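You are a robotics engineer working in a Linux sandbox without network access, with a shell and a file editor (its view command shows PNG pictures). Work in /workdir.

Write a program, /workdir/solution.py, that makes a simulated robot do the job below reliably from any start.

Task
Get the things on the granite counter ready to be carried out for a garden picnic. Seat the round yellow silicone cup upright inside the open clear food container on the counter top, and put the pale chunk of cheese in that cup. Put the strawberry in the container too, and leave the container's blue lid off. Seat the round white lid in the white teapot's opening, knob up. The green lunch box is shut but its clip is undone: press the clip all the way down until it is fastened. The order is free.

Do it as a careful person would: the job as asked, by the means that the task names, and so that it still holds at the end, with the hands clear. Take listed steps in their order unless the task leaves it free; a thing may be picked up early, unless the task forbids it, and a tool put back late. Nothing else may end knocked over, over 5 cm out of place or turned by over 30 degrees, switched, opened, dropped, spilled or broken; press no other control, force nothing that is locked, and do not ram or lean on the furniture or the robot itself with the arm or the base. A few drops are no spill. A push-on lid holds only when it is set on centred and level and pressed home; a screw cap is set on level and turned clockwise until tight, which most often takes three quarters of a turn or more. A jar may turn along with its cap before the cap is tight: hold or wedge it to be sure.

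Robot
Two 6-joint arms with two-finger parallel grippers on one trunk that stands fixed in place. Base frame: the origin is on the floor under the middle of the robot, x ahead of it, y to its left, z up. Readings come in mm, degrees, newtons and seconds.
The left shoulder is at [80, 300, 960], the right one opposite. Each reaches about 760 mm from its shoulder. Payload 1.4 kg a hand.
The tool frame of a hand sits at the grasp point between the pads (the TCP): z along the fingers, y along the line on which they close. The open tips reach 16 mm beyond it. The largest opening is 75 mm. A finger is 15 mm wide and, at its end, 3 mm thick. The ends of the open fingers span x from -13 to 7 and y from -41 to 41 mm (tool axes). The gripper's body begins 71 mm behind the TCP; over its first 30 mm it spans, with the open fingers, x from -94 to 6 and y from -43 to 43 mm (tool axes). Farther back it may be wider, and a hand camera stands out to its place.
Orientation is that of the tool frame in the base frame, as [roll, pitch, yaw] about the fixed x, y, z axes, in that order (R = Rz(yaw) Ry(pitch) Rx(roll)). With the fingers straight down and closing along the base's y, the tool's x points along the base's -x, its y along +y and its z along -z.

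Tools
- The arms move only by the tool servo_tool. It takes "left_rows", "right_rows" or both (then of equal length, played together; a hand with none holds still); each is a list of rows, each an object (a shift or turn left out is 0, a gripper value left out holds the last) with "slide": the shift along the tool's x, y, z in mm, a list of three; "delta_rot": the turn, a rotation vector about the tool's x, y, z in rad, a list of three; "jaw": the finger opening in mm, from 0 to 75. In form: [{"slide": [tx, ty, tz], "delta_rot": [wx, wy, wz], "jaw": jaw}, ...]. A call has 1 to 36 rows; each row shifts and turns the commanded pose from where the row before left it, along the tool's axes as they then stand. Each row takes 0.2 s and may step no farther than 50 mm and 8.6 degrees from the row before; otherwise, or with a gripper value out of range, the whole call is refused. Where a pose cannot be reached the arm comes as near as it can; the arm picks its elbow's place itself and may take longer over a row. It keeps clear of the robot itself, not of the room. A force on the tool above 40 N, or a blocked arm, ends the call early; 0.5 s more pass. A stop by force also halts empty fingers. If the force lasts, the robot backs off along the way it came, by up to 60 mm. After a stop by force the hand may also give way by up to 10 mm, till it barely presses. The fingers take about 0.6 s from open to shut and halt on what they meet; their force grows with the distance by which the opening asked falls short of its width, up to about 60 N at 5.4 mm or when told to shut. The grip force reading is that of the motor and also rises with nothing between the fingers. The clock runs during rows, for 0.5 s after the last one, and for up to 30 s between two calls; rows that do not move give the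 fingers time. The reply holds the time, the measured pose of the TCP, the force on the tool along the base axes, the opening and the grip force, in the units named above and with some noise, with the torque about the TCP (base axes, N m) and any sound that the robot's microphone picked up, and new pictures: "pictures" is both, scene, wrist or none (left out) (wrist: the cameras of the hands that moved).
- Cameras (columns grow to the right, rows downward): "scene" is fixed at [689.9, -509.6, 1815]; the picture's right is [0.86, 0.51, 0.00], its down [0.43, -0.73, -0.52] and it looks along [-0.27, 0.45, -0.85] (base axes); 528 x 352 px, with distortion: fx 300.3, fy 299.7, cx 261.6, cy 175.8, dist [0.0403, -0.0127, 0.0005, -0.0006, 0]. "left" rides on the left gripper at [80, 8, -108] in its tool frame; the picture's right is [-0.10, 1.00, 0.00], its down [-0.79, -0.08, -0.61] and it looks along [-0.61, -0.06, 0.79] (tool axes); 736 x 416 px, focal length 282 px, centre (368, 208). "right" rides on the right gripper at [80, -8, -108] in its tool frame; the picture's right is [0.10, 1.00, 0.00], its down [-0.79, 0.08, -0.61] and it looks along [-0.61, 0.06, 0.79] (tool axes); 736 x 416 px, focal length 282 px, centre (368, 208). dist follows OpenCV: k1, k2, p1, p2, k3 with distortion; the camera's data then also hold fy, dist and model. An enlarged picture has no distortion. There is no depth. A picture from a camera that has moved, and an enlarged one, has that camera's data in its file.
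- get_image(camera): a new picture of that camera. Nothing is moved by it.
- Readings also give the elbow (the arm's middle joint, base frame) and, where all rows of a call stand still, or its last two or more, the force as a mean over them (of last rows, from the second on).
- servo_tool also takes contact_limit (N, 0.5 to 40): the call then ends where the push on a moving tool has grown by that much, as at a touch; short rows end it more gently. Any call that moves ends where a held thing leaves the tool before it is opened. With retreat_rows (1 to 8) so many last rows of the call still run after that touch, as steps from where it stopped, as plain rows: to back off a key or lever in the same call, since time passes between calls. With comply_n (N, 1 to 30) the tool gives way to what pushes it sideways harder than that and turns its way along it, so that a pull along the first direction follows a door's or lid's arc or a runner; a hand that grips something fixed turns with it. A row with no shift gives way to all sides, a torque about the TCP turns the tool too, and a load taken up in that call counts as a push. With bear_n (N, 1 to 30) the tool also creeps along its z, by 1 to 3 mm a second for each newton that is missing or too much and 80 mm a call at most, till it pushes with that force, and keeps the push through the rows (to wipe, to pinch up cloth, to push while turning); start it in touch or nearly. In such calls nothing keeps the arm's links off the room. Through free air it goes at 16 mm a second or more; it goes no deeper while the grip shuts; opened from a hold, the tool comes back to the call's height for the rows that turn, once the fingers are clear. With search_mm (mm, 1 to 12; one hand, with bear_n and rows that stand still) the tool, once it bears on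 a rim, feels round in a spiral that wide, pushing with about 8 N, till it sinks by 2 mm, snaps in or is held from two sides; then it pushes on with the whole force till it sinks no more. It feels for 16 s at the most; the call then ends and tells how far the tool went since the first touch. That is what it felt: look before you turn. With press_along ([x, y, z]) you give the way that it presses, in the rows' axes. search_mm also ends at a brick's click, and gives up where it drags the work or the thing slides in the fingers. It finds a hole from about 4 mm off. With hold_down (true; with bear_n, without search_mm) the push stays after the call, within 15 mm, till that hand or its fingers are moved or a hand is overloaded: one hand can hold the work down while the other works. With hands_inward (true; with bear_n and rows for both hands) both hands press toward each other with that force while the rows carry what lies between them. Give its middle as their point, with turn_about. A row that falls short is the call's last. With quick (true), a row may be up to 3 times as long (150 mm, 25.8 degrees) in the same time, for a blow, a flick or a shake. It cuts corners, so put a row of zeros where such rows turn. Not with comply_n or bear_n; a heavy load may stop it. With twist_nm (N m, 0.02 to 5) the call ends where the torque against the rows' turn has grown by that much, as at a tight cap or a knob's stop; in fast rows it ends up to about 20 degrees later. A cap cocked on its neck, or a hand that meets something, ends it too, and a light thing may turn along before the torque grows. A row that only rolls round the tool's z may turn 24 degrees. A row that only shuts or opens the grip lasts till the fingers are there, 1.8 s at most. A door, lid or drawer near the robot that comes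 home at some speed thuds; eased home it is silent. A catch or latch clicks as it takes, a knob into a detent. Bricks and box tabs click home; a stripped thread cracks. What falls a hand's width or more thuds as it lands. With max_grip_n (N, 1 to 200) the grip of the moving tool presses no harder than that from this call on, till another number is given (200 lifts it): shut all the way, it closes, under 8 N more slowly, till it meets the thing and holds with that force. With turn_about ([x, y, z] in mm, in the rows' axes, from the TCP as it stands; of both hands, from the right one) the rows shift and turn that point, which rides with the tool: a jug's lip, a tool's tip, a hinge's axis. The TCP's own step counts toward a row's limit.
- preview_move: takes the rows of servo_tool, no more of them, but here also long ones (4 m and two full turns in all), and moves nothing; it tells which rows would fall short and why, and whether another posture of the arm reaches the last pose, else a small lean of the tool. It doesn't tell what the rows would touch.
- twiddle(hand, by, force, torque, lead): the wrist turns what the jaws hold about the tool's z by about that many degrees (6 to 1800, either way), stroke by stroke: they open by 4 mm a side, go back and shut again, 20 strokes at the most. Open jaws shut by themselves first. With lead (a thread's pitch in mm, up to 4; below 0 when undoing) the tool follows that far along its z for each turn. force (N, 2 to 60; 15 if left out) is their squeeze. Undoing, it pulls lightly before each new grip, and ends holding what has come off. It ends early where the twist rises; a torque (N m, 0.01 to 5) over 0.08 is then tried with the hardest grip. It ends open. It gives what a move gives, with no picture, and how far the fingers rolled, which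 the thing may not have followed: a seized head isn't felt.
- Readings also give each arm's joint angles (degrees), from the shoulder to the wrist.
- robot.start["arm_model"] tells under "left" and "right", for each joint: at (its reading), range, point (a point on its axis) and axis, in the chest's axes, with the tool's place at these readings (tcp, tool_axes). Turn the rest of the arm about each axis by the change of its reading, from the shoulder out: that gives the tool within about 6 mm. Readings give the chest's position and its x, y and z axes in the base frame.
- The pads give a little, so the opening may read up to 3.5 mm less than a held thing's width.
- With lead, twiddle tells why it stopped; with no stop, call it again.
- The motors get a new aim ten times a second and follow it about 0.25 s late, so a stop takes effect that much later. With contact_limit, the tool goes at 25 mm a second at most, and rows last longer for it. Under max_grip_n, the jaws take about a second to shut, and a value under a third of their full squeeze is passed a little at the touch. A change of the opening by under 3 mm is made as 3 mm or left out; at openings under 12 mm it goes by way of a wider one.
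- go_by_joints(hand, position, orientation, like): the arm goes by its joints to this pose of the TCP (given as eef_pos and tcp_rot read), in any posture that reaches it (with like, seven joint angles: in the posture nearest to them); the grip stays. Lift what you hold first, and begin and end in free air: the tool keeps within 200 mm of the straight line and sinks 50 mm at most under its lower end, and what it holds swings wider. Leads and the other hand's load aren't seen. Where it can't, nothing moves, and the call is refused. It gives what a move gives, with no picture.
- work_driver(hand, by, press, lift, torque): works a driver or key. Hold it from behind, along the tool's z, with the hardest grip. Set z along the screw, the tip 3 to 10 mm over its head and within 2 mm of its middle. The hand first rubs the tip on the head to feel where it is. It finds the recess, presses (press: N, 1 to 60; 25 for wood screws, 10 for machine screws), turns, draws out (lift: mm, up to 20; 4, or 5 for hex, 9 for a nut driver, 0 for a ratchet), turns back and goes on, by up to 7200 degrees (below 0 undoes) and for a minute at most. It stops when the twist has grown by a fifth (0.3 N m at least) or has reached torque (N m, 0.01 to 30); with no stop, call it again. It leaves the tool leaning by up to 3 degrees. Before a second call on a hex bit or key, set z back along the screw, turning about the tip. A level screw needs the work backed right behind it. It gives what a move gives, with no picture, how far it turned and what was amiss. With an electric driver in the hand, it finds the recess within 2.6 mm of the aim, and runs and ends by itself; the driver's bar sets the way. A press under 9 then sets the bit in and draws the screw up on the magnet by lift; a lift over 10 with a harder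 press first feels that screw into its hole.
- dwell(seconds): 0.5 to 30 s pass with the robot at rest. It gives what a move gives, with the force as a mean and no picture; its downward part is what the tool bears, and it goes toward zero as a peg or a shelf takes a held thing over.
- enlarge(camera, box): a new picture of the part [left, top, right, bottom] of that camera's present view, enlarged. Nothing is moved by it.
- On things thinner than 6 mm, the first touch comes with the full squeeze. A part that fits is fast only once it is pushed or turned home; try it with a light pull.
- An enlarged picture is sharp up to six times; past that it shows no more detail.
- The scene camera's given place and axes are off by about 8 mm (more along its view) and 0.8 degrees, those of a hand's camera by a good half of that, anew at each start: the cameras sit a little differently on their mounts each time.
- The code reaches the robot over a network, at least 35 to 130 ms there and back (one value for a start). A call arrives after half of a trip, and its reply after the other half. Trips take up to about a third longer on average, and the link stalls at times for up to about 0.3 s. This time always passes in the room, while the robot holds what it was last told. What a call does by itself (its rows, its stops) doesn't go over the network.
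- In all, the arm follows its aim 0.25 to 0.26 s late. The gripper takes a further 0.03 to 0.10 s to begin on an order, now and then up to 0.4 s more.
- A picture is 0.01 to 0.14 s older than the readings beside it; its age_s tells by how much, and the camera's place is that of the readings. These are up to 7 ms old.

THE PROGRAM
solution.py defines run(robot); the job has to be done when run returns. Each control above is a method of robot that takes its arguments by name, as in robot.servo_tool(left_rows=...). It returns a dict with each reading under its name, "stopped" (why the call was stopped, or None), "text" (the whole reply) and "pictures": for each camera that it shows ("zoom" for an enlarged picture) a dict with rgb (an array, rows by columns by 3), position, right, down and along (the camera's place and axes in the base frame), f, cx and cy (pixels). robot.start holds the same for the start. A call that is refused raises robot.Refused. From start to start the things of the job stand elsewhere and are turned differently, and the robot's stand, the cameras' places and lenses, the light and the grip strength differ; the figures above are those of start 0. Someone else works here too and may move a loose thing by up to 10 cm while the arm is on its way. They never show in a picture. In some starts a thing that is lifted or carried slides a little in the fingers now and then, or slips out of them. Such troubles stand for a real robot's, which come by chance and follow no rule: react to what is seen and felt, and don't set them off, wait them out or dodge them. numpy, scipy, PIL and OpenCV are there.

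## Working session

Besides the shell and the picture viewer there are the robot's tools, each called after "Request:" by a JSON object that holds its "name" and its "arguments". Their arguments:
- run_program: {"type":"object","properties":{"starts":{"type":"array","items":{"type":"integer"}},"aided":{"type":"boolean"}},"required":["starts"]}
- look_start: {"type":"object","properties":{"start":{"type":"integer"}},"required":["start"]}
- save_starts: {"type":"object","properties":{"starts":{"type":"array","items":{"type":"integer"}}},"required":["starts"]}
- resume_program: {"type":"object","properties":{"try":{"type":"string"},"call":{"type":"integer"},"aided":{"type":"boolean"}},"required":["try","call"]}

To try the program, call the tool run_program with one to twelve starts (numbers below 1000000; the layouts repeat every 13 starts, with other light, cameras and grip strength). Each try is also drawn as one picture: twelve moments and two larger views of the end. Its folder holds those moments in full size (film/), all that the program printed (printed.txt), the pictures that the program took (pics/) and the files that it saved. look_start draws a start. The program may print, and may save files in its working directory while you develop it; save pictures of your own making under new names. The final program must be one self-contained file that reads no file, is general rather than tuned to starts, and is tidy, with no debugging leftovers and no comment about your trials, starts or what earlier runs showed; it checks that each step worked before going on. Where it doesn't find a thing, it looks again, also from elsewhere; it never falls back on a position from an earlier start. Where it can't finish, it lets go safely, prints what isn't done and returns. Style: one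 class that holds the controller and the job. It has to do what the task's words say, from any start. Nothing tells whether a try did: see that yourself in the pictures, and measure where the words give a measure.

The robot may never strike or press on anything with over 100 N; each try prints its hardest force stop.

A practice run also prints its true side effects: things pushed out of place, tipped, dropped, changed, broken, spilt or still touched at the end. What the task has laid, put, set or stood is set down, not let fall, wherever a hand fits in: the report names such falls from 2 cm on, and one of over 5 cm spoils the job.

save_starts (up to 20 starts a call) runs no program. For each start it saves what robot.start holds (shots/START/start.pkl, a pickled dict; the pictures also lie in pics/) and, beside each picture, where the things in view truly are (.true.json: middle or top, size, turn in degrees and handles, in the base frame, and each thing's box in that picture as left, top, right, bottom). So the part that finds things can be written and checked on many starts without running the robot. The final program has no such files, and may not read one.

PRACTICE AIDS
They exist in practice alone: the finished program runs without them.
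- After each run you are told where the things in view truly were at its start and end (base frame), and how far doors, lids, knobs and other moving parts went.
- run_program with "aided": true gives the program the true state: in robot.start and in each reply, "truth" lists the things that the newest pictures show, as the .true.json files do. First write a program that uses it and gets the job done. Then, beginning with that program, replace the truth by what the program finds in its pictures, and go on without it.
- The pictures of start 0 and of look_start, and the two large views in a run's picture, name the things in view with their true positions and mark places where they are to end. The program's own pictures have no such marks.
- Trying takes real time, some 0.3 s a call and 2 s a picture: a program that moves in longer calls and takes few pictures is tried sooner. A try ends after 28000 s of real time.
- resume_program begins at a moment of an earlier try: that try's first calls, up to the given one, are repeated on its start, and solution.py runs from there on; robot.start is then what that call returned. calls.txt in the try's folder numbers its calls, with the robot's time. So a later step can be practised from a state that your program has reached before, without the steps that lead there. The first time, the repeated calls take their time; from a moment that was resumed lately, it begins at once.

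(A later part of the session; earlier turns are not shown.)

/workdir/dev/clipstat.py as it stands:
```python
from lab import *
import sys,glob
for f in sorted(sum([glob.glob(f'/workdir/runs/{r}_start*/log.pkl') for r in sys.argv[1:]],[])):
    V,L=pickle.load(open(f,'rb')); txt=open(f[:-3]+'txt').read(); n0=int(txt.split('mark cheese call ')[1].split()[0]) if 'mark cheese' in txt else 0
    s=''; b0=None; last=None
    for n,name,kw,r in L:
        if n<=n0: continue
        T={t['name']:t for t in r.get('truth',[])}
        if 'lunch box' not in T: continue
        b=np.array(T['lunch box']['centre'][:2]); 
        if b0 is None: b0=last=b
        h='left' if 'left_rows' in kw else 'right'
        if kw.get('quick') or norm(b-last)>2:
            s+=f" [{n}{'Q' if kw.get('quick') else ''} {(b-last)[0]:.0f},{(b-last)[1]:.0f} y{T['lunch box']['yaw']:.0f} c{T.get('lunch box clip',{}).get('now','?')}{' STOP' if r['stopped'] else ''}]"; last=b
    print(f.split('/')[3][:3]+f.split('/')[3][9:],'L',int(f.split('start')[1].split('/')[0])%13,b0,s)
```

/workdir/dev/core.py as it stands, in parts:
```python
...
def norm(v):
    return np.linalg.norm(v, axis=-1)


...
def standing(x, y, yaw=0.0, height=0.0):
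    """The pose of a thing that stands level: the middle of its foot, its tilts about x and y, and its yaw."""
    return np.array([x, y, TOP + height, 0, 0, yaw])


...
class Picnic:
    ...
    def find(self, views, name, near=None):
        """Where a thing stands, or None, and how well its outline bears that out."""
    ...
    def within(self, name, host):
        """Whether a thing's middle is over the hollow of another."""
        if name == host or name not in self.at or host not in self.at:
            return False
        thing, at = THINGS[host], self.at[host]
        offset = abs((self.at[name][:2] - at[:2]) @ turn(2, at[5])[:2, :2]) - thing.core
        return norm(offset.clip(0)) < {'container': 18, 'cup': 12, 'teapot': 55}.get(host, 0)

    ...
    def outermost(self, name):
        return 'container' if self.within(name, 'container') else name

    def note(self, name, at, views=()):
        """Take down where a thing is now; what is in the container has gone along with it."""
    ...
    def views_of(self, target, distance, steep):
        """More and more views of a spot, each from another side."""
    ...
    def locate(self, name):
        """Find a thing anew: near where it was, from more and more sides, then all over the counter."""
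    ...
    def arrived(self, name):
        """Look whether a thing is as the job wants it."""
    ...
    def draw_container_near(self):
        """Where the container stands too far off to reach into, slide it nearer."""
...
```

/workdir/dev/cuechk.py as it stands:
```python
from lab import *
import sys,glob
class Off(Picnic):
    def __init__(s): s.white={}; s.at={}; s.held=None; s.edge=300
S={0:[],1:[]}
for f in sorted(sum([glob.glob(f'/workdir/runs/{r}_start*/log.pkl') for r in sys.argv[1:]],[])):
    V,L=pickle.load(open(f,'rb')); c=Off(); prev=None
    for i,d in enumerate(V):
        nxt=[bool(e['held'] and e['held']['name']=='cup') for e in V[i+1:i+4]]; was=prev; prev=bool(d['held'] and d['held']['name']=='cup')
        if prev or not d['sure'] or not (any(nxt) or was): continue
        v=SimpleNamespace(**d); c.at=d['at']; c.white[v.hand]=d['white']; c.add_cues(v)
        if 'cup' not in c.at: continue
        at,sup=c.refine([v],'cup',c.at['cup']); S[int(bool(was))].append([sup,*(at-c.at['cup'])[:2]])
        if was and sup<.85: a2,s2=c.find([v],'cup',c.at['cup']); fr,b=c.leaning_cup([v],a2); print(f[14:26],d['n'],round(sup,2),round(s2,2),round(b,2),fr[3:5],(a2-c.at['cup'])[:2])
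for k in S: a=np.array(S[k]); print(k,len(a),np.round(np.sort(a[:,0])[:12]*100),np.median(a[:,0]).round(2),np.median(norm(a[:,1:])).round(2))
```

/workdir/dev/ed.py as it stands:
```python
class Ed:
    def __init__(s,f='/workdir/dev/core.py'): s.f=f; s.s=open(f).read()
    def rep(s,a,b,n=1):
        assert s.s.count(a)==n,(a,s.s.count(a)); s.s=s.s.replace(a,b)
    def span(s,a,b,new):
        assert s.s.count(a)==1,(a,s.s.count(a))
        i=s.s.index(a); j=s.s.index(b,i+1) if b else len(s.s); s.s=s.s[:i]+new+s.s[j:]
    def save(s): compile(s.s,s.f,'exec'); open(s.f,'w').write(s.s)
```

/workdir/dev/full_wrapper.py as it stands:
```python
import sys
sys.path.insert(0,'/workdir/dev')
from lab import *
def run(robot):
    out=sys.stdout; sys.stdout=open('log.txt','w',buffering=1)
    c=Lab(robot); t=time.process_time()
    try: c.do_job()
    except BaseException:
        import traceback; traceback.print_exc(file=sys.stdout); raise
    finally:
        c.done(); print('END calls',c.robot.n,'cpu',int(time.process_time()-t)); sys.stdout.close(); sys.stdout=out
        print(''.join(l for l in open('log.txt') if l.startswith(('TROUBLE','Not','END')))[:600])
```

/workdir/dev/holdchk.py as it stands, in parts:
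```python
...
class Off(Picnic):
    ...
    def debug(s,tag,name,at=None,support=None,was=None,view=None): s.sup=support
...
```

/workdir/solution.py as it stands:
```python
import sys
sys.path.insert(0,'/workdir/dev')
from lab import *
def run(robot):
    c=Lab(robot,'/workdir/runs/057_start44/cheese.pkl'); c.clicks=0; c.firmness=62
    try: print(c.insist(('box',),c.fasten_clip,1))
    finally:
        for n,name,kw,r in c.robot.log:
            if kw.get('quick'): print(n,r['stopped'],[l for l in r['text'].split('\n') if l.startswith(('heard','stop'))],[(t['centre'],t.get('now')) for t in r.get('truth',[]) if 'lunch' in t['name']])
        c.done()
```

Request:
{"name": "resume_program", "arguments": {"try": "057_start44", "call": 159, "aided": true}}

```text
start 44: the program ran to its end; ended at 326 s after 11 calls; force stops 2, the hardest at 47 N; side effects: none; picture: runs/060_start44/film.png
truly, at the start (base frame, mm): muffin cup middle [650.0, 190.0, 930.0], turned 46.0 degrees; food container middle [616.0, 47.0, 943.0], turned -161.0 degrees; parmesan chunk middle [454.0, 131.0, 927.0], turned -176.0 degrees; strawberry middle [453.0, 232.0, 928.0], turned -64.0 degrees; teapot lid middle [507.0, -127.0, 934.0], turned -154.0 degrees; teapot middle [650.0, -166.0, 973.0], turned -90.0 degrees; lunch box clip middle [539.0, 370.0, 976.0], turned to 90.0 degrees (shut 0.0, open 90.0); dishwasher start button middle [426.0, -325.0, 835.0], slid to -0.0 (shut 0.0, open 3.0); lunch box middle [626.0, 370.0, 936.0], turned -90.0 degrees; lunch box lid middle [627.0, 372.0, 982.0], turned to -0.0 degrees (shut 0.0, open 105.0); narrow cabinet drawer middle [631.0, 387.0, 775.0], slid to 0.0 (shut 0.0, open 400.0)
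truly, at the end (base frame, mm): muffin cup middle [639.0, 46.0, 934.0], turned 12.0 degrees; food container middle [616.0, 47.0, 943.0], turned -161.0 degrees; parmesan chunk middle [638.0, 45.0, 950.0], turned 155.0 degrees; strawberry middle [577.0, 35.0, 929.0], turned -162.0 degrees; teapot lid middle [652.0, -167.0, 1043.0], turned -162.0 degrees; teapot middle [650.0, -167.0, 973.0], turned -90.0 degrees; lunch box clip middle [559.0, 371.0, 949.0], turned to 0.0 degrees (shut 0.0, open 90.0); lunch box lid middle [637.0, 372.0, 982.0], turned to -0.0 degrees (shut 0.0, open 105.0); lunch box middle [636.0, 370.0, 936.0], turned -91.0 degrees; dishwasher start button middle [426.0, -325.0, 835.0], slid to -0.0 (shut 0.0, open 3.0); lid middle [770.0, 60.0, 919.0], turned -90.0 degrees; cutting board middle [948.0, 410.0, 986.0], turned -90.0 degrees
truly, parts that move: lunch box clip turns from 0 (shut) to 90 (open) degrees: 90 at the start, 0 to 90 on the way, 0 at the end; dishwasher start button slides from 0 (shut) to 3 (open) mm: -0 at the start, -0 to -0 on the way, -0 at the end; lunch box lid turns from 0 (shut) to 105 (open) degrees: -0 at the start, -0 to -0 on the way, -0 at the end; narrow cabinet drawer slides from 0 (shut) to 400 (open) mm: 0 at the start, 0 to 0 on the way, 0 at the end
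 [162] look left 228 moved [-0.3  0.8  0.3] at [ 549.1  372.  1067.1] tilt 39
   clip box [628.8 368.1 950.6] [ 0.   0.  89.9] d [ 0.2 -0.3  0. ] sup 0.69 TRUE [626. 370. 936.] -90.0 0
 [167] !! stopped in row 10 (left hand): the force on the tool passed its limit at 47 N (the readings are from after the stop); the commanded pose is now the measured one [-8.5 -1.2  2.9]
   press 62 [ 3.1  0.4 -0.7] 0
 [168] !! stopped in row 9 (left hand): the force on the tool passed its limit at 45 N (the readings are from after the stop); the commanded pose is now the measured one [-8.9 -0.8  2.5]
   press 63 [ 8.6  1.2 -0.7] 0
 [169] !! None ['heard: click'] [-5.1 -1.5 -3.3]
None
167 stopped in row 10 (left hand): the force on the tool passed its limit at 47 N (the readings are from after the stop); the commanded pose is now the measured one ['stops so far: 1, the hardest at 47 N', 'stopped in row 10 (left hand): the force on the tool passed its limit at 47 N (the readings are from after the stop); the commanded pose is now the measured one'] [([553.0, 371.0, 950.0], 3.1), ([631.0, 372.0, 982.0], -0.0), ([630.0, 370.0, 936.0], None)]
168 stopped in row 9 (left hand): the force on the tool passed its limit at 45 N (the readings are from after the stop); the commanded pose is now the measured one ['stops so far: 2, the hardest at 47 N', 'stopped in row 9 (left hand): the force on the tool passed its limit at 45 N (the readings are from after the stop); the commanded pose is now the measured one'] [([559.0, 371.0, 949.0], 0.9), ([637.0, 372.0, 982.0], -0.0), ([636.0, 370.0, 936.0], None)]
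```

```bash
cd /workdir/dev; cat > e14.py <<'E'
from ed import Ed
e=Ed()
e.rep("self.firmness = min(self.firmness + 9, 63)","self.firmness = min(self.firmness + 12, 63)")
e.rep("""        forces = np.r_[np.linspace(0, 23, 7), 23, min(force, 12 + force / 1.8), force, force, min(force, 12 + force / 1.8), np.linspace(23, 0, 7)]
""","""        rise = np.r_[np.linspace(0, 23, 7), 23, 12 + force / 1.8, force]
        forces = np.r_[rise, rise[::-1]]
""")
e.rep("""            near = standing(*self.at[name][[0, 1, 5]])
            for views in self.views_of(near[:3] + 25 * UP, 260, 55):
                at, support = self.find(views, name, near)
                self.debug('locate', name, at, support)
                if support > .5:
                    return self.note(name, at, views)
""","""            near = standing(*self.at[name][[0, 1, 5]], FLOOR * self.within(name, 'container'))
            for views in self.views_of(near[:3] + 25 * UP, 260, 55):
                at, support = self.find(views, name, near)
                self.debug('locate', name, at, support)
                if support > .5:
                    return self.note(name, at, views)
""")
e.rep("""        \"\"\"Take down where a thing is now; what is in the container has gone along with it.\"\"\"
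""","""        \"\"\"Take down where a thing is now; what is in the container has gone along, and may have shifted in it.\"\"\"
""")
e.rep("""                self.at[other][5] += spun
""","""                self.at[other][5] += spun
                if norm(at[:2] - self.at[name][:2]) > 8:
                    self.doubted.add(other)
""")
e.rep("""            if support > .5:
                self.note('container', at)
            if name == 'cheese':""","""            if support > .5:
                self.note('container', at)
            else:
                self.doubted.add('container')
            if name == 'cheese':""")
e.rep("""        if host in self.doubted or host not in self.at:
            self.locate(host)
        if name in self.doubted and name in self.at and norm(self.at[name][:2] - self.at[host][:2]) < 110 and self.arrived(name):
            return
        if name in self.doubted or name not in self.at:
            self.locate(name)
        if self.outermost(host) == 'container':
            self.draw_container_near()
""","""        self.make_sure(self.outermost(host), host)
        if name in self.doubted and name in self.at and norm(self.at[name][:2] - self.at[host][:2]) < 110 and self.arrived(name):
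            return
        self.make_sure(name)
        if self.outermost(host) == 'container':
            self.draw_container_near()
            self.make_sure(host)
""")
e.rep("""            self.locate(self.outermost(host))
        else:""","""            self.locate(self.outermost(host))
            self.make_sure(host)
        else:""")
e.rep("""        if 'container' in self.doubted:
            self.locate('container')

""","""        self.make_sure('container')

""")
e.rep("""        if 'box' in self.doubted or 'box' not in self.at:
            self.locate('box')
""","""        self.make_sure('box')
""")
e.rep("""    # ------------------------------------------------------ taking and putting
""","""    def make_sure(self, *names):
        for name in names:
            if name in self.doubted or name not in self.at:
                self.locate(name)

    # ------------------------------------------------------ taking and putting
""")
e.rep("""UP = np.array([0.0, 0.0, 1.0])
""","""FLOOR = 4.0                                    # and of the container's floor over it
UP = np.array([0.0, 0.0, 1.0])
""")
e.rep("'container', 4, ((-23, 23)","'container', FLOOR, ((-23, 23)")
e.rep("'container', 4, ((-40, 40)","'container', FLOOR, ((-40, 40)")
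e.save()
E
python3 e14.py; cd ..; cp dev/full_wrapper.py solution.py; python3 -c "import sys; sys.path.insert(0,'dev'); import core"
```

```text
(no output)
```

Request:
{"name": "run_program", "arguments": {"starts": [53,54,55,56,57,58,59,60,61,62,65,77], "aided": true}}

```text
start 53: the program ran to its end; ended at 942 s after 424 calls; force stops 0; side effects: muffin cup tipped; picture: runs/061_start53/film.png
truly, at the start (base frame, mm): muffin cup middle [635.0, 82.0, 930.0], turned -5.0 degrees; food container middle [617.0, -63.0, 943.0], turned 173.0 degrees; parmesan chunk middle [506.0, -62.0, 927.0], turned 11.0 degrees; strawberry middle [440.0, 66.0, 928.0], turned -36.0 degrees; teapot lid middle [515.0, -283.0, 934.0], turned -9.0 degrees; teapot middle [749.0, -286.0, 973.0], turned -57.0 degrees; lunch box clip middle [539.0, 252.0, 976.0], turned to 90.0 degrees (shut 0.0, open 90.0); dishwasher start button middle [426.0, -575.0, 835.0], slid to -0.0 (shut 0.0, open 3.0); lunch box middle [626.0, 252.0, 936.0], turned -90.0 degrees; lunch box lid middle [627.0, 254.0, 982.0], turned to -0.0 degrees (shut 0.0, open 105.0); narrow cabinet drawer middle [631.0, 137.0, 775.0], slid to 0.0 (shut 0.0, open 400.0); dishwasher door middle [455.0, -372.0, 489.0], turned to 0.0 degrees (shut 0.0, open 88.0)
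truly, at the end (base frame, mm): muffin cup middle [650.0, -84.0, 944.0], turned 38.0 degrees; food container middle [621.0, -66.0, 943.0], turned 176.0 degrees; parmesan chunk middle [506.0, -62.0, 927.0], turned 11.0 degrees; strawberry middle [657.0, -38.0, 932.0], turned -52.0 degrees; teapot lid middle [753.0, -288.0, 1043.0], turned -10.0 degrees; teapot middle [749.0, -285.0, 973.0], turned -56.0 degrees; lunch box clip middle [554.0, 252.0, 949.0], turned to 0.0 degrees (shut 0.0, open 90.0); dishwasher start button middle [426.0, -575.0, 835.0], slid to -0.0 (shut 0.0, open 3.0); lunch box lid middle [631.0, 254.0, 982.0], turned to -0.0 degrees (shut 0.0, open 105.0); lunch box middle [630.0, 252.0, 936.0], turned -90.0 degrees; toaster dial middle [660.0, 619.0, 961.0], turned to 120.0 degrees (shut 0.0, open 240.0)
truly, parts that move: lunch box clip turns from 0 (shut) to 90 (open) degrees: 90 at the start, -0 to 90 on the way, 0 at the end; dishwasher start button slides from 0 (shut) to 3 (open) mm: -0 at the start, -0 to -0 on the way, -0 at the end; lunch box lid turns from 0 (shut) to 105 (open) degrees: -0 at the start, -0 to -0 on the way, -0 at the end; narrow cabinet drawer slides from 0 (shut) to 400 (open) mm: 0 at the start, 0 to 0 on the way, 0 at the end; dishwasher door turns from 0 (shut) to 88 (open) degrees: 0 at the start, 0 to 0 on the way, 0 at the end; toaster dial turns from 0 (shut) to 240 (open) degrees: 120 at the start, 120 to 120 on the way, 120 at the end; toaster cancel button slides from 0 (shut) to 3 (open) mm: -0 at the start, -0 to -0 on the way, -0 at the end; garbage disposal switch turns from -24 (shut) to 24 (open) degrees: -24 at the start, -24 to -24 on the way, -24 at the end
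TROUBLE the fingers missed the lid
TROUBLE the cup did not stay where it was put
TROUBLE the fingers missed the cup
TROUBLE the fingers missed the cup
TROUBLE the fingers missed the cup
TROUBLE the fingers missed the cup
TROUBLE the fingers missed the cup
TROUBLE the cup was not found
TROUBLE the cup was not found
TROUBLE the cup was not found
TROUBLE the cup was not found
TROUBLE the cup was not found
TROUBLE the cup was not found
Not done: the cup is not in the container (the fingers missed the cup).
Not done: the cheese is not in the cup (the cup was not found).
END calls 424 cpu 156

start 54: the program ran to its end; ended at 360 s after 214 calls; force stops 0; side effects: none; picture: runs/061_start54/film.png
truly, at the start (base frame, mm): muffin cup middle [481.0, 166.0, 930.0], turned -85.0 degrees; food container middle [579.0, -34.0, 943.0], turned 7.0 degrees; parmesan chunk middle [436.0, -98.0, 927.0], turned -79.0 degrees; strawberry middle [559.0, 67.0, 928.0], turned 6.0 degrees; teapot lid middle [467.0, -288.0, 934.0], turned 110.0 degrees; teapot middle [752.0, -237.0, 973.0], turned 20.0 degrees; lunch box clip middle [539.0, 264.0, 976.0], turned to 90.0 degrees (shut 0.0, open 90.0); dishwasher start button middle [426.0, -475.0, 835.0], slid to -0.0 (shut 0.0, open 3.0); lunch box middle [626.0, 264.0, 936.0], turned -90.0 degrees; lunch box lid middle [627.0, 266.0, 982.0], turned to -0.0 degrees (shut 0.0, open 105.0); narrow cabinet drawer middle [631.0, 237.0, 775.0], slid to 0.0 (shut 0.0, open 400.0); dishwasher door middle [455.0, -272.0, 489.0], turned to 0.0 degrees (shut 0.0, open 88.0)
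truly, at the end (base frame, mm): muffin cup middle [605.0, -43.0, 934.0], turned -140.0 degrees; food container middle [580.0, -34.0, 943.0], turned 7.0 degrees; parmesan chunk middle [605.0, -43.0, 948.0], turned -95.0 degrees; strawberry middle [562.0, -16.0, 932.0], turned -13.0 degrees; teapot lid middle [756.0, -235.0, 1043.0], turned 131.0 degrees; teapot middle [752.0, -237.0, 973.0], turned 20.0 degrees; lunch box clip middle [550.0, 264.0, 949.0], turned to 0.0 degrees (shut 0.0, open 90.0); dishwasher start button middle [426.0, -475.0, 835.0], slid to -0.0 (shut 0.0, open 3.0); lunch box lid middle [627.0, 266.0, 982.0], turned to -0.0 degrees (shut 0.0, open 105.0); lunch box middle [627.0, 264.0, 936.0], turned -90.0 degrees
truly, parts that move: lunch box clip turns from 0 (shut) to 90 (open) degrees: 90 at the start, 0 to 90 on the way, 0 at the end; dishwasher start button slides from 0 (shut) to 3 (open) mm: -0 at the start, -0 to -0 on the way, -0 at the end; lunch box lid turns from 0 (shut) to 105 (open) degrees: -0 at the start, -0 to -0 on the way, -0 at the end; narrow cabinet drawer slides from 0 (shut) to 400 (open) mm: 0 at the start, 0 to 0 on the way, 0 at the end; dishwasher door turns from 0 (shut) to 88 (open) degrees: 0 at the start, 0 to 0 on the way, 0 at the end; toaster cancel button slides from 0 (shut) to 3 (open) mm: -0 at the start, -0 to -0 on the way, -0 at the end; garbage disposal switch turns from -24 (shut) to 24 (open) degrees: -24 at the start, -24 to -24 on the way, -24 at the end
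END calls 214 cpu 44

start 55: the program ran to its end; ended at 368 s after 235 calls; force stops 0; side effects: none; picture: runs/061_start55/film.png
truly, at the start (base frame, mm): muffin cup middle [531.0, 244.0, 930.0], turned -18.0 degrees; food container middle [662.0, 124.0, 943.0], turned 115.0 degrees; parmesan chunk middle [520.0, 51.0, 927.0], turned -31.0 degrees; strawberry middle [467.0, 134.0, 928.0], turned 0.0 degrees; teapot lid middle [419.0, -221.0, 934.0], turned -2.0 degrees; teapot middle [679.0, -236.0, 973.0], turned -53.0 degrees; lunch box clip middle [591.0, 360.0, 976.0], turned to 90.0 degrees (shut 0.0, open 90.0); dishwasher start button middle [326.0, -275.0, 835.0], slid to -0.0 (shut 0.0, open 3.0); narrow cabinet drawer middle [531.0, 437.0, 775.0], slid to 0.0 (shut 0.0, open 400.0); lunch box lid middle [679.0, 362.0, 982.0], turned to -0.0 degrees (shut 0.0, open 105.0); lunch box middle [678.0, 360.0, 936.0], turned -90.0 degrees
truly, at the end (base frame, mm): muffin cup middle [673.0, 99.0, 934.0], turned 25.0 degrees; food container middle [661.0, 118.0, 943.0], turned 123.0 degrees; parmesan chunk middle [672.0, 100.0, 945.0], turned -15.0 degrees; strawberry middle [667.0, 145.0, 932.0], turned 15.0 degrees; teapot lid middle [684.0, -241.0, 1043.0], turned 14.0 degrees; teapot middle [679.0, -236.0, 973.0], turned -53.0 degrees; lunch box clip middle [607.0, 360.0, 949.0], turned to -0.0 degrees (shut 0.0, open 90.0); lunch box lid middle [684.0, 362.0, 982.0], turned to -0.0 degrees (shut 0.0, open 105.0); lunch box middle [683.0, 360.0, 936.0], turned -90.0 degrees
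truly, parts that move: lunch box clip turns from 0 (shut) to 90 (open) degrees: 90 at the start, -0 to 90 on the way, -0 at the end; dishwasher start button slides from 0 (shut) to 3 (open) mm: -0 at the start, -0 to -0 on the way, -0 at the end; narrow cabinet drawer slides from 0 (shut) to 400 (open) mm: 0 at the start, 0 to 0 on the way, 0 at the end; lunch box lid turns from 0 (shut) to 105 (open) degrees: -0 at the start, -0 to -0 on the way, -0 at the end; sink tip-out front turns from 0 (shut) to 38 (open) degrees: -0 at the start, -0 to -0 on the way, -0 at the end; garbage disposal switch turns from -24 (shut) to 24 (open) degrees: -24 at the start, -24 to -24 on the way, -24 at the end
TROUBLE the cup did not stay where it was put
END calls 235 cpu 62

start 56: the program ran to its end; ended at 900 s after 410 calls; force stops 0; side effects: muffin cup tipped; picture: runs/061_start56/film.png
truly, at the start (base frame, mm): muffin cup middle [490.0, 100.0, 930.0], turned 100.0 degrees; food container middle [619.0, -80.0, 943.0], turned -85.0 degrees; parmesan chunk middle [432.0, -13.0, 927.0], turned 89.0 degrees; strawberry middle [509.0, -24.0, 928.0], turned 119.0 degrees; teapot lid middle [470.0, -195.0, 934.0], turned -55.0 degrees; teapot middle [698.0, -313.0, 973.0], turned -114.0 degrees; lunch box clip middle [539.0, 234.0, 976.0], turned to 90.0 degrees (shut 0.0, open 90.0); dishwasher start button middle [426.0, -475.0, 835.0], slid to -0.0 (shut 0.0, open 3.0); lunch box middle [626.0, 234.0, 936.0], turned -90.0 degrees; lunch box lid middle [627.0, 236.0, 982.0], turned to -0.0 degrees (shut 0.0, open 105.0); narrow cabinet drawer middle [631.0, 237.0, 775.0], slid to 0.0 (shut 0.0, open 400.0); dishwasher door middle [455.0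, -272.0, 489.0], turned to 0.0 degrees (shut 0.0, open 88.0)
truly, at the end (base frame, mm): muffin cup middle [611.0, -50.0, 944.0], turned 123.0 degrees; food container middle [619.0, -80.0, 943.0], turned -85.0 degrees; parmesan chunk middle [432.0, -13.0, 927.0], turned 89.0 degrees; strawberry middle [642.0, -107.0, 932.0], turned 85.0 degrees; teapot lid middle [700.0, -316.0, 1043.0], turned -70.0 degrees; teapot middle [698.0, -313.0, 973.0], turned -114.0 degrees; lunch box clip middle [555.0, 234.0, 949.0], turned to 0.0 degrees (shut 0.0, open 90.0); dishwasher start button middle [426.0, -475.0, 835.0], slid to -0.0 (shut 0.0, open 3.0); lunch box lid middle [632.0, 236.0, 982.0], turned to -0.0 degrees (shut 0.0, open 105.0); lunch box middle [631.0, 234.0, 936.0], turned -90.0 degrees
truly, parts that move: lunch box clip turns from 0 (shut) to 90 (open) degrees: 90 at the start, -0 to 90 on the way, 0 at the end; dishwasher start button slides from 0 (shut) to 3 (open) mm: -0 at the start, -0 to -0 on the way, -0 at the end; lunch box lid turns from 0 (shut) to 105 (open) degrees: -0 at the start, -0 to -0 on the way, -0 at the end; narrow cabinet drawer slides from 0 (shut) to 400 (open) mm: 0 at the start, 0 to 0 on the way, 0 at the end; dishwasher door turns from 0 (shut) to 88 (open) degrees: 0 at the start, 0 to 0 on the way, 0 at the end; toaster cancel button slides from 0 (shut) to 3 (open) mm: -0 at the start, -0 to -0 on the way, -0 at the end; garbage disposal switch turns from -24 (shut) to 24 (open) degrees: -24 at the start, -24 to -24 on the way, -24 at the end
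TROUBLE the lid is not where it was
TROUBLE the cup did not stay where it was put
TROUBLE the cup was not found
TROUBLE the cup was not found
TROUBLE the cup was not found
TROUBLE the cup was not found
TROUBLE the cup was not found
TROUBLE the cup was not found
TROUBLE the cup was not found
TROUBLE the cup was not found
TROUBLE the cup was not found
TROUBLE the cup was not found
TROUBLE the cup was not found
Not done: the cup is not in the container (the cup was not found).
Not done: the cheese is not in the cup (the cup was not found).
END calls 410 cpu 106

start 57: the program ran to its end; ended at 320 s after 175 calls; force stops 0; side effects: none; picture: runs/061_start57/film.png
truly, at the start (base frame, mm): muffin cup middle [650.0, 190.0, 930.0], turned 46.0 degrees; food container middle [616.0, 47.0, 943.0], turned -161.0 degrees; parmesan chunk middle [454.0, 131.0, 927.0], turned -176.0 degrees; strawberry middle [453.0, 232.0, 928.0], turned -64.0 degrees; teapot lid middle [507.0, -127.0, 934.0], turned -154.0 degrees; teapot middle [650.0, -166.0, 973.0], turned -90.0 degrees; lunch box clip middle [539.0, 370.0, 976.0], turned to 90.0 degrees (shut 0.0, open 90.0); dishwasher start button middle [426.0, -325.0, 835.0], slid to -0.0 (shut 0.0, open 3.0); lunch box middle [626.0, 370.0, 936.0], turned -90.0 degrees; lunch box lid middle [627.0, 372.0, 982.0], turned to -0.0 degrees (shut 0.0, open 105.0); narrow cabinet drawer middle [631.0, 387.0, 775.0], slid to 0.0 (shut 0.0, open 400.0)
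truly, at the end (base frame, mm): muffin cup middle [614.0, 53.0, 934.0], turned 18.0 degrees; food container middle [616.0, 47.0, 943.0], turned -161.0 degrees; parmesan chunk middle [614.0, 54.0, 948.0], turned 152.0 degrees; strawberry middle [651.0, 36.0, 932.0], turned -101.0 degrees; teapot lid middle [653.0, -169.0, 1043.0], turned -163.0 degrees; teapot middle [650.0, -166.0, 973.0], turned -90.0 degrees; lunch box clip middle [551.0, 370.0, 949.0], turned to 0.0 degrees (shut 0.0, open 90.0); dishwasher start button middle [426.0, -325.0, 835.0], slid to -0.0 (shut 0.0, open 3.0); lunch box lid middle [628.0, 372.0, 982.0], turned to -0.0 degrees (shut 0.0, open 105.0); lunch box middle [627.0, 370.0, 936.0], turned -90.0 degrees; narrow cabinet drawer middle [631.0, 387.0, 775.0], slid to 0.0 (shut 0.0, open 400.0)
truly, parts that move: lunch box clip turns from 0 (shut) to 90 (open) degrees: 90 at the start, -0 to 90 on the way, 0 at the end; dishwasher start button slides from 0 (shut) to 3 (open) mm: -0 at the start, -0 to -0 on the way, -0 at the end; lunch box lid turns from 0 (shut) to 105 (open) degrees: -0 at the start, -0 to -0 on the way, -0 at the end; narrow cabinet drawer slides from 0 (shut) to 400 (open) mm: 0 at the start, 0 to 0 on the way, 0 at the end; garbage disposal switch turns from -24 (shut) to 24 (open) degrees: -24 at the start, -24 to -24 on the way, -24 at the end; toaster cancel button slides from 0 (shut) to 3 (open) mm: -0 at the start, -0 to -0 on the way, -0 at the end
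END calls 175 cpu 58

start 58: the program ran to its end; ended at 286 s after 174 calls; force stops 0; side effects: none; picture: runs/061_start58/film.png
truly, at the start (base frame, mm): muffin cup middle [601.0, 159.0, 930.0], turned 20.0 degrees; food container middle [552.0, 43.0, 943.0], turned -8.0 degrees; parmesan chunk middle [415.0, 53.0, 927.0], turned 166.0 degrees; strawberry middle [408.0, 195.0, 928.0], turned -22.0 degrees; teapot lid middle [467.0, -99.0, 934.0], turned 7.0 degrees; teapot middle [682.0, -249.0, 973.0], turned 25.0 degrees; lunch box clip middle [489.0, 367.0, 976.0], turned to 90.0 degrees (shut 0.0, open 90.0); dishwasher start button middle [376.0, -325.0, 835.0], slid to -0.0 (shut 0.0, open 3.0); lunch box middle [576.0, 367.0, 936.0], turned -90.0 degrees; lunch box lid middle [577.0, 369.0, 982.0], turned to -0.0 degrees (shut 0.0, open 105.0); narrow cabinet drawer middle [581.0, 387.0, 775.0], slid to 0.0 (shut 0.0, open 400.0); dishwasher door middle [405.0, -122.0, 489.0], turned to 0.0 degrees (shut 0.0, open 88.0)
truly, at the end (base frame, mm): muffin cup middle [570.0, 40.0, 934.0], turned -2.0 degrees; food container middle [552.0, 43.0, 943.0], turned -8.0 degrees; parmesan chunk middle [570.0, 40.0, 951.0], turned 150.0 degrees; strawberry middle [516.0, 48.0, 932.0], turned 18.0 degrees; teapot lid middle [684.0, -246.0, 1043.0], turned -6.0 degrees; teapot middle [682.0, -249.0, 973.0], turned 25.0 degrees; lunch box clip middle [501.0, 367.0, 949.0], turned to 0.0 degrees (shut 0.0, open 90.0); lunch box lid middle [578.0, 369.0, 982.0], turned to -0.0 degrees (shut 0.0, open 105.0); lunch box middle [577.0, 367.0, 936.0], turned -90.0 degrees
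truly, parts that move: lunch box clip turns from 0 (shut) to 90 (open) degrees: 90 at the start, 0 to 90 on the way, 0 at the end; dishwasher start button slides from 0 (shut) to 3 (open) mm: -0 at the start, -0 to -0 on the way, -0 at the end; lunch box lid turns from 0 (shut) to 105 (open) degrees: -0 at the start, -0 to -0 on the way, -0 at the end; narrow cabinet drawer slides from 0 (shut) to 400 (open) mm: 0 at the start, 0 to 0 on the way, 0 at the end; dishwasher door turns from 0 (shut) to 88 (open) degrees: 0 at the start, 0 to 0 on the way, 0 at the end; garbage disposal switch turns from -24 (shut) to 24 (open) degrees: -24 at the start, -24 to -24 on the way, -24 at the end; toaster cancel button slides from 0 (shut) to 3 (open) mm: -0 at the start, -0 to -0 on the way, -0 at the end
END calls 174 cpu 41

start 59: the program ran to its end; ended at 327 s after 187 calls; force stops 0; side effects: none; picture: runs/061_start59/film.png
truly, at the start (base frame, mm): muffin cup middle [557.0, 131.0, 930.0], turned -97.0 degrees; food container middle [550.0, -13.0, 943.0], turned -90.0 degrees; parmesan chunk middle [451.0, -68.0, 927.0], turned 146.0 degrees; strawberry middle [409.0, 111.0, 928.0], turned 90.0 degrees; teapot lid middle [452.0, -312.0, 934.0], turned 179.0 degrees; teapot middle [646.0, -264.0, 973.0], turned -55.0 degrees; lunch box clip middle [489.0, 297.0, 976.0], turned to 90.0 degrees (shut 0.0, open 90.0); dishwasher start button middle [376.0, -275.0, 835.0], slid to -0.0 (shut 0.0, open 3.0); lunch box middle [576.0, 297.0, 936.0], turned -90.0 degrees; lunch box lid middle [577.0, 299.0, 982.0], turned to -0.0 degrees (shut 0.0, open 105.0); narrow cabinet drawer middle [581.0, 437.0, 775.0], slid to 0.0 (shut 0.0,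 open 400.0)
truly, at the end (base frame, mm): muffin cup middle [488.0, 0.0, 934.0], turned -146.0 degrees; food container middle [494.0, 17.0, 943.0], turned -92.0 degrees; parmesan chunk middle [488.0, 1.0, 945.0], turned 123.0 degrees; strawberry middle [499.0, 43.0, 932.0], turned 112.0 degrees; teapot lid middle [651.0, -266.0, 1043.0], turned -179.0 degrees; teapot middle [646.0, -264.0, 973.0], turned -55.0 degrees; lunch box clip middle [501.0, 297.0, 949.0], turned to 0.0 degrees (shut 0.0, open 90.0); lunch box lid middle [578.0, 299.0, 982.0], turned to -0.0 degrees (shut 0.0, open 105.0); lunch box middle [577.0, 297.0, 936.0], turned -90.0 degrees
truly, parts that move: lunch box clip turns from 0 (shut) to 90 (open) degrees: 90 at the start, -0 to 90 on the way, 0 at the end; dishwasher start button slides from 0 (shut) to 3 (open) mm: -0 at the start, -0 to -0 on the way, -0 at the end; lunch box lid turns from 0 (shut) to 105 (open) degrees: -0 at the start, -0 to -0 on the way, -0 at the end; narrow cabinet drawer slides from 0 (shut) to 400 (open) mm: 0 at the start, 0 to 0 on the way, 0 at the end; garbage disposal switch turns from -24 (shut) to 24 (open) degrees: -24 at the start, -24 to -24 on the way, -24 at the end; dishwasher door turns from 0 (shut) to 88 (open) degrees: 0 at the start, 0 to 0 on the way, 0 at the end
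END calls 187 cpu 50

start 60: the program crashed; ended at 649 s after 353 calls; force stops 0; side effects: food container was pushed out of place; picture: runs/061_start60/film.png
truly, at the start (base frame, mm): muffin cup middle [537.0, 102.0, 930.0], turned -162.0 degrees; food container middle [544.0, -44.0, 943.0], turned -4.0 degrees; parmesan chunk middle [404.0, 82.0, 927.0], turned 52.0 degrees; strawberry middle [426.0, 133.0, 928.0], turned 108.0 degrees; teapot lid middle [504.0, -328.0, 934.0], turned -173.0 degrees; teapot middle [686.0, -284.0, 973.0], turned -62.0 degrees; lunch box clip middle [489.0, 291.0, 976.0], turned to 90.0 degrees (shut 0.0, open 90.0); dishwasher start button middle [376.0, -525.0, 835.0], slid to -0.0 (shut 0.0, open 3.0); lunch box middle [576.0, 291.0, 936.0], turned -90.0 degrees; lunch box lid middle [577.0, 293.0, 982.0], turned to -0.0 degrees (shut 0.0, open 105.0); narrow cabinet drawer middle [581.0, 187.0, 775.0], slid to 0.0 (shut 0.0, open 400.0); dishwasher door middle [405.0, -322.0, 489.0], turned to 0.0 degrees (shut 0.0, open 88.0)
truly, at the end (base frame, mm): muffin cup middle [484.0, 41.0, 934.0], turned -130.0 degrees; food container middle [461.0, 34.0, 943.0], turned -8.0 degrees; parmesan chunk middle [396.0, 87.0, 927.0], turned 53.0 degrees; strawberry middle [439.0, 62.0, 929.0], turned 36.0 degrees; teapot lid middle [690.0, -285.0, 1043.0], turned -172.0 degrees; teapot middle [686.0, -284.0, 973.0], turned -62.0 degrees; lunch box clip middle [489.0, 291.0, 976.0], turned to 90.0 degrees (shut 0.0, open 90.0); lunch box lid middle [577.0, 293.0, 982.0], turned to -0.0 degrees (shut 0.0, open 105.0); lunch box middle [576.0, 291.0, 936.0], turned -90.0 degrees; narrow cabinet drawer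 middle [581.0, 187.0, 775.0], slid to 0.0 (shut 0.0, open 400.0); lid middle [727.0, -19.0, 919.0], turned -89.0 degrees; toaster cancel button middle [616.0, 599.0, 961.0], slid to -0.0 (shut 0.0, open 3.0); toaster dial middle [610.0, 669.0, 961.0], turned to 120.0 degrees (shut 0.0, open 240.0); toaster lever middle [705.0, 635.0, 1023.0], slid to -0.0 (shut 0.0, open 60.0)
truly, parts that move: lunch box clip turns from 0 (shut) to 90 (open) degrees: 90 at the start, 90 to 90 on the way, 90 at the end; dishwasher start button slides from 0 (shut) to 3 (open) mm: -0 at the start, -0 to -0 on the way, -0 at the end; lunch box lid turns from 0 (shut) to 105 (open) degrees: -0 at the start, -0 to -0 on the way, -0 at the end; narrow cabinet drawer slides from 0 (shut) to 400 (open) mm: 0 at the start, 0 to 0 on the way, 0 at the end; dishwasher door turns from 0 (shut) to 88 (open) degrees: 0 at the start, 0 to 0 on the way, 0 at the end; toaster dial turns from 0 (shut) to 240 (open) degrees: 120 at the start, 120 to 120 on the way, 120 at the end; toaster lever slides from 0 (shut) to 60 (open) mm: -0 at the start, -0 to -0 on the way, -0 at the end; toaster cancel button slides from 0 (shut) to 3 (open) mm: -0 at the start, -0 to -0 on the way, -0 at the end
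TROUBLE the cup did not stay where it was put
TROUBLE something is in the way of the cup
TROUBLE the cup did not stay where it was put
TROUBLE the cup is not where it was
TROUBLE the container was not found
TROUBLE the container was not found
TROUBLE the fingers missed the cheese
END calls 353 cpu 94

Traceback (most recent call last):
  File "solution.py", line 7, in run
    try: c.do_job()
         ~~~~~~~~^^
  File "/workdir/dev/core.py", line 1608, in do_job
    undone[f'the {name} is not in the {host}'] = self.insist((name, host), lambda: self.bring(name), 6)
                                                 ~~~~~~~~~~~^^^^^^^^^^^^^^^^^^^^^^^^^^^^^^^^^^^^^^^^^^^
  File "/workdir/dev/core.py", line 1590, in insist
    return step()
  File "/workdir/dev/core.py", line 1608, in <lambda>
    undone[f'the {name} is not in the {host}'] = self.insist((name, host), lambda: self.bring(name), 6)
                                                                                   ~~~~~~~~~~^^^^^^
  File "/workdir/dev/core.py", line 1492, in bring
    if name in self.doubted and name in self.at and norm(self.at[name][:2] - self.at[host][:2]) < 110 and self.arrived(name):
                                                                                                          ~~~~~~~~~~~~^^^^^^
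  File "/workdir/dev/core.py", line 1412, in arrived
    at, support = self.find(views, 'container', self.at['container'])
                                                ~~~~~~~^^^^^^^^^^^^^
KeyError: 'container'

start 61: the program ran to its end; ended at 578 s after 371 calls; force stops 0; side effects: strawberry broken; picture: runs/061_start61/film.png
truly, at the start (base frame, mm): muffin cup middle [601.0, 95.0, 930.0], turned 75.0 degrees; food container middle [575.0, -25.0, 943.0], turned -179.0 degrees; parmesan chunk middle [550.0, -133.0, 927.0], turned 112.0 degrees; strawberry middle [470.0, 9.0, 928.0], turned -108.0 degrees; teapot lid middle [497.0, -267.0, 934.0], turned 44.0 degrees; teapot middle [787.0, -275.0, 973.0], turned -67.0 degrees; lunch box clip middle [539.0, 260.0, 976.0], turned to 90.0 degrees (shut 0.0, open 90.0); dishwasher start button middle [426.0, -275.0, 835.0], slid to -0.0 (shut 0.0, open 3.0); lunch box middle [626.0, 260.0, 936.0], turned -90.0 degrees; lunch box lid middle [627.0, 262.0, 982.0], turned to -0.0 degrees (shut 0.0, open 105.0); narrow cabinet drawer middle [631.0, 437.0, 775.0], slid to 0.0 (shut 0.0, open 400.0)
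truly, at the end (base frame, mm): muffin cup middle [594.0, -33.0, 934.0], turned 53.0 degrees; food container middle [576.0, -24.0, 943.0], turned -179.0 degrees; parmesan chunk middle [593.0, -33.0, 948.0], turned 92.0 degrees; teapot lid middle [791.0, -278.0, 1043.0], turned 66.0 degrees; teapot middle [787.0, -274.0, 973.0], turned -68.0 degrees; lunch box clip middle [552.0, 260.0, 949.0], turned to 0.0 degrees (shut 0.0, open 90.0); dishwasher start button middle [426.0, -275.0, 835.0], slid to -0.0 (shut 0.0, open 3.0); lunch box lid middle [629.0, 262.0, 982.0], turned to -0.0 degrees (shut 0.0, open 105.0); lunch box middle [628.0, 260.0, 936.0], turned -90.0 degrees; narrow cabinet drawer middle [631.0, 437.0, 775.0], slid to 0.0 (shut 0.0, open 400.0)
truly, parts that move: lunch box clip turns from 0 (shut) to 90 (open) degrees: 90 at the start, -0 to 90 on the way, 0 at the end; dishwasher start button slides from 0 (shut) to 3 (open) mm: -0 at the start, -0 to -0 on the way, -0 at the end; lunch box lid turns from 0 (shut) to 105 (open) degrees: -0 at the start, -0 to -0 on the way, -0 at the end; narrow cabinet drawer slides from 0 (shut) to 400 (open) mm: 0 at the start, 0 to 0 on the way, 0 at the end; garbage disposal switch turns from -24 (shut) to 24 (open) degrees: -24 at the start, -24 to -24 on the way, -24 at the end; dishwasher door turns from 0 (shut) to 88 (open) degrees: 0 at the start, 0 to 0 on the way, 0 at the end
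TROUBLE the fingers missed the berry
TROUBLE the fingers missed the berry
TROUBLE the fingers missed the berry
TROUBLE the berry slipped out of the fingers
TROUBLE the berry slipped out of the fingers
TROUBLE the berry slipped out of the fingers
Not done: the berry is not in the container (the berry slipped out of the fingers).
END calls 371 cpu 70

start 62: the program ran to its end; ended at 300 s after 183 calls; force stops 0; side effects: none; picture: runs/061_start62/film.png
truly, at the start (base frame, mm): muffin cup middle [566.0, 143.0, 930.0], turned -14.0 degrees; food container middle [533.0, 28.0, 943.0], turned 4.0 degrees; parmesan chunk middle [417.0, 89.0, 927.0], turned 14.0 degrees; strawberry middle [426.0, 211.0, 928.0], turned 43.0 degrees; teapot lid middle [461.0, -122.0, 934.0], turned -74.0 degrees; teapot middle [676.0, -324.0, 973.0], turned -158.0 degrees; lunch box clip middle [489.0, 321.0, 976.0], turned to 90.0 degrees (shut 0.0, open 90.0); lunch box middle [576.0, 321.0, 936.0], turned -90.0 degrees; lunch box lid middle [577.0, 323.0, 982.0], turned to -0.0 degrees (shut 0.0, open 105.0); narrow cabinet drawer middle [581.0, 487.0, 775.0], slid to 0.0 (shut 0.0, open 400.0); carrot end middle [580.0, -510.0, 706.0], turned 10.0 degrees
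truly, at the end (base frame, mm): muffin cup middle [524.0, 14.0, 934.0], turned -55.0 degrees; food container middle [533.0, 28.0, 943.0], turned 4.0 degrees; parmesan chunk middle [524.0, 14.0, 951.0], turned -42.0 degrees; strawberry middle [570.0, 23.0, 932.0], turned 56.0 degrees; teapot lid middle [676.0, -325.0, 1043.0], turned -98.0 degrees; teapot middle [676.0, -324.0, 973.0], turned -158.0 degrees; lunch box clip middle [501.0, 321.0, 949.0], turned to 0.0 degrees (shut 0.0, open 90.0); lunch box lid middle [577.0, 323.0, 982.0], turned to -0.0 degrees (shut 0.0, open 105.0); lunch box middle [577.0, 321.0, 936.0], turned -90.0 degrees; narrow cabinet drawer middle [581.0, 487.0, 775.0], slid to 0.0 (shut 0.0, open 400.0)
truly, parts that move: lunch box clip turns from 0 (shut) to 90 (open) degrees: 90 at the start, -0 to 90 on the way, 0 at the end; lunch box lid turns from 0 (shut) to 105 (open) degrees: -0 at the start, -0 to -0 on the way, -0 at the end; narrow cabinet drawer slides from 0 (shut) to 400 (open) mm: 0 at the start, 0 to 0 on the way, 0 at the end; garbage disposal switch turns from -24 (shut) to 24 (open) degrees: -24 at the start, -24 to -24 on the way, -24 at the end
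TROUBLE the cup is not where it was
END calls 183 cpu 47

start 65: the program ran to its end; ended at 271 s after 167 calls; force stops 0; side effects: none; picture: runs/061_start65/film.png
truly, at the start (base frame, mm): muffin cup middle [577.0, 217.0, 930.0], turned -76.0 degrees; food container middle [566.0, 98.0, 943.0], turned -165.0 degrees; parmesan chunk middle [406.0, 77.0, 927.0], turned -130.0 degrees; strawberry middle [430.0, 295.0, 928.0], turned 155.0 degrees; teapot lid middle [408.0, -32.0, 934.0], turned -101.0 degrees; teapot middle [615.0, -295.0, 973.0], turned 179.0 degrees; lunch box clip middle [489.0, 383.0, 976.0], turned to 90.0 degrees (shut 0.0, open 90.0); dishwasher start button middle [376.0, -325.0, 835.0], slid to -0.0 (shut 0.0, open 3.0); lunch box middle [576.0, 383.0, 936.0], turned -90.0 degrees; lunch box lid middle [577.0, 385.0, 982.0], turned to -0.0 degrees (shut 0.0, open 105.0); narrow cabinet drawer middle [581.0, 387.0, 775.0], slid to 0.0 (shut 0.0, open 400.0); dishwasher door middle [405.0, -122.0, 489.0], turned to 0.0 degrees (shut 0.0, open 88.0)
truly, at the end (base frame, mm): muffin cup middle [583.0, 111.0, 934.0], turned -70.0 degrees; food container middle [566.0, 98.0, 943.0], turned -165.0 degrees; parmesan chunk middle [583.0, 110.0, 947.0], turned -113.0 degrees; strawberry middle [550.0, 86.0, 932.0], turned -171.0 degrees; teapot lid middle [614.0, -293.0, 1043.0], turned -140.0 degrees; teapot middle [614.0, -294.0, 973.0], turned 177.0 degrees; lunch box clip middle [501.0, 383.0, 949.0], turned to -0.0 degrees (shut 0.0, open 90.0); lunch box lid middle [578.0, 385.0, 982.0], turned to -0.0 degrees (shut 0.0, open 105.0); lunch box middle [577.0, 383.0, 936.0], turned -90.0 degrees; narrow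 cabinet drawer middle [581.0, 387.0, 775.0], slid to 0.0 (shut 0.0, open 400.0)
truly, parts that move: lunch box clip turns from 0 (shut) to 90 (open) degrees: 90 at the start, -0 to 90 on the way, -0 at the end; dishwasher start button slides from 0 (shut) to 3 (open) mm: -0 at the start, -0 to -0 on the way, -0 at the end; lunch box lid turns from 0 (shut) to 105 (open) degrees: -0 at the start, -0 to -0 on the way, -0 at the end; narrow cabinet drawer slides from 0 (shut) to 400 (open) mm: 0 at the start, 0 to 0 on the way, 0 at the end; dishwasher door turns from 0 (shut) to 88 (open) degrees: 0 at the start, 0 to 0 on the way, 0 at the end; garbage disposal switch turns from -24 (shut) to 24 (open) degrees: -24 at the start, -24 to -24 on the way, -24 at the end; toaster cancel button slides from 0 (shut) to 3 (open) mm: -0 at the start, -0 to -0 on the way, -0 at the end
END calls 167 cpu 37

start 77: the program ran to its end; ended at 480 s after 272 calls; force stops 0; side effects: none; picture: runs/061_start77/film.png
truly, at the start (base frame, mm): muffin cup middle [577.0, 188.0, 930.0], turned 142.0 degrees; food container middle [726.0, -9.0, 943.0], turned -11.0 degrees; parmesan chunk middle [602.0, 15.0, 927.0], turned 77.0 degrees; strawberry middle [629.0, 105.0, 928.0], turned -16.0 degrees; teapot lid middle [570.0, -153.0, 934.0], turned 100.0 degrees; teapot middle [721.0, -330.0, 973.0], turned 4.0 degrees; lunch box clip middle [639.0, 319.0, 976.0], turned to 90.0 degrees (shut 0.0, open 90.0); dishwasher start button middle [526.0, -275.0, 835.0], slid to -0.0 (shut 0.0, open 3.0); lunch box middle [726.0, 319.0, 936.0], turned -90.0 degrees; lunch box lid middle [727.0, 321.0, 982.0], turned to -0.0 degrees (shut 0.0, open 105.0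); narrow cabinet drawer middle [731.0, 437.0, 775.0], slid to 0.0 (shut 0.0, open 400.0)
truly, at the end (base frame, mm): muffin cup middle [730.0, -8.0, 934.0], turned 100.0 degrees; food container middle [707.0, 4.0, 943.0], turned -12.0 degrees; parmesan chunk middle [732.0, -8.0, 946.0], turned 87.0 degrees; strawberry middle [686.0, 16.0, 932.0], turned -79.0 degrees; teapot lid middle [727.0, -331.0, 1043.0], turned 57.0 degrees; teapot middle [722.0, -330.0, 973.0], turned 3.0 degrees; lunch box clip middle [651.0, 319.0, 949.0], turned to -0.0 degrees (shut 0.0, open 90.0); dishwasher start button middle [526.0, -275.0, 835.0], slid to -0.0 (shut 0.0, open 3.0); lunch box lid middle [728.0, 321.0, 982.0], turned to -0.0 degrees (shut 0.0, open 105.0); lunch box middle [727.0, 319.0, 936.0], turned -90.0 degrees
truly, parts that move: lunch box clip turns from 0 (shut) to 90 (open) degrees: 90 at the start, -0 to 90 on the way, -0 at the end; dishwasher start button slides from 0 (shut) to 3 (open) mm: -0 at the start, -0 to -0 on the way, -0 at the end; lunch box lid turns from 0 (shut) to 105 (open) degrees: -0 at the start, -0 to -0 on the way, -0 at the end; narrow cabinet drawer slides from 0 (shut) to 400 (open) mm: 0 at the start, 0 to 0 on the way, 0 at the end; garbage disposal switch turns from -24 (shut) to 24 (open) degrees: -24 at the start, -24 to -24 on the way, -24 at the end; dishwasher door turns from 0 (shut) to 88 (open) degrees: 0 at the start, 0 to 0 on the way, 0 at the end
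END calls 272 cpu 68
```

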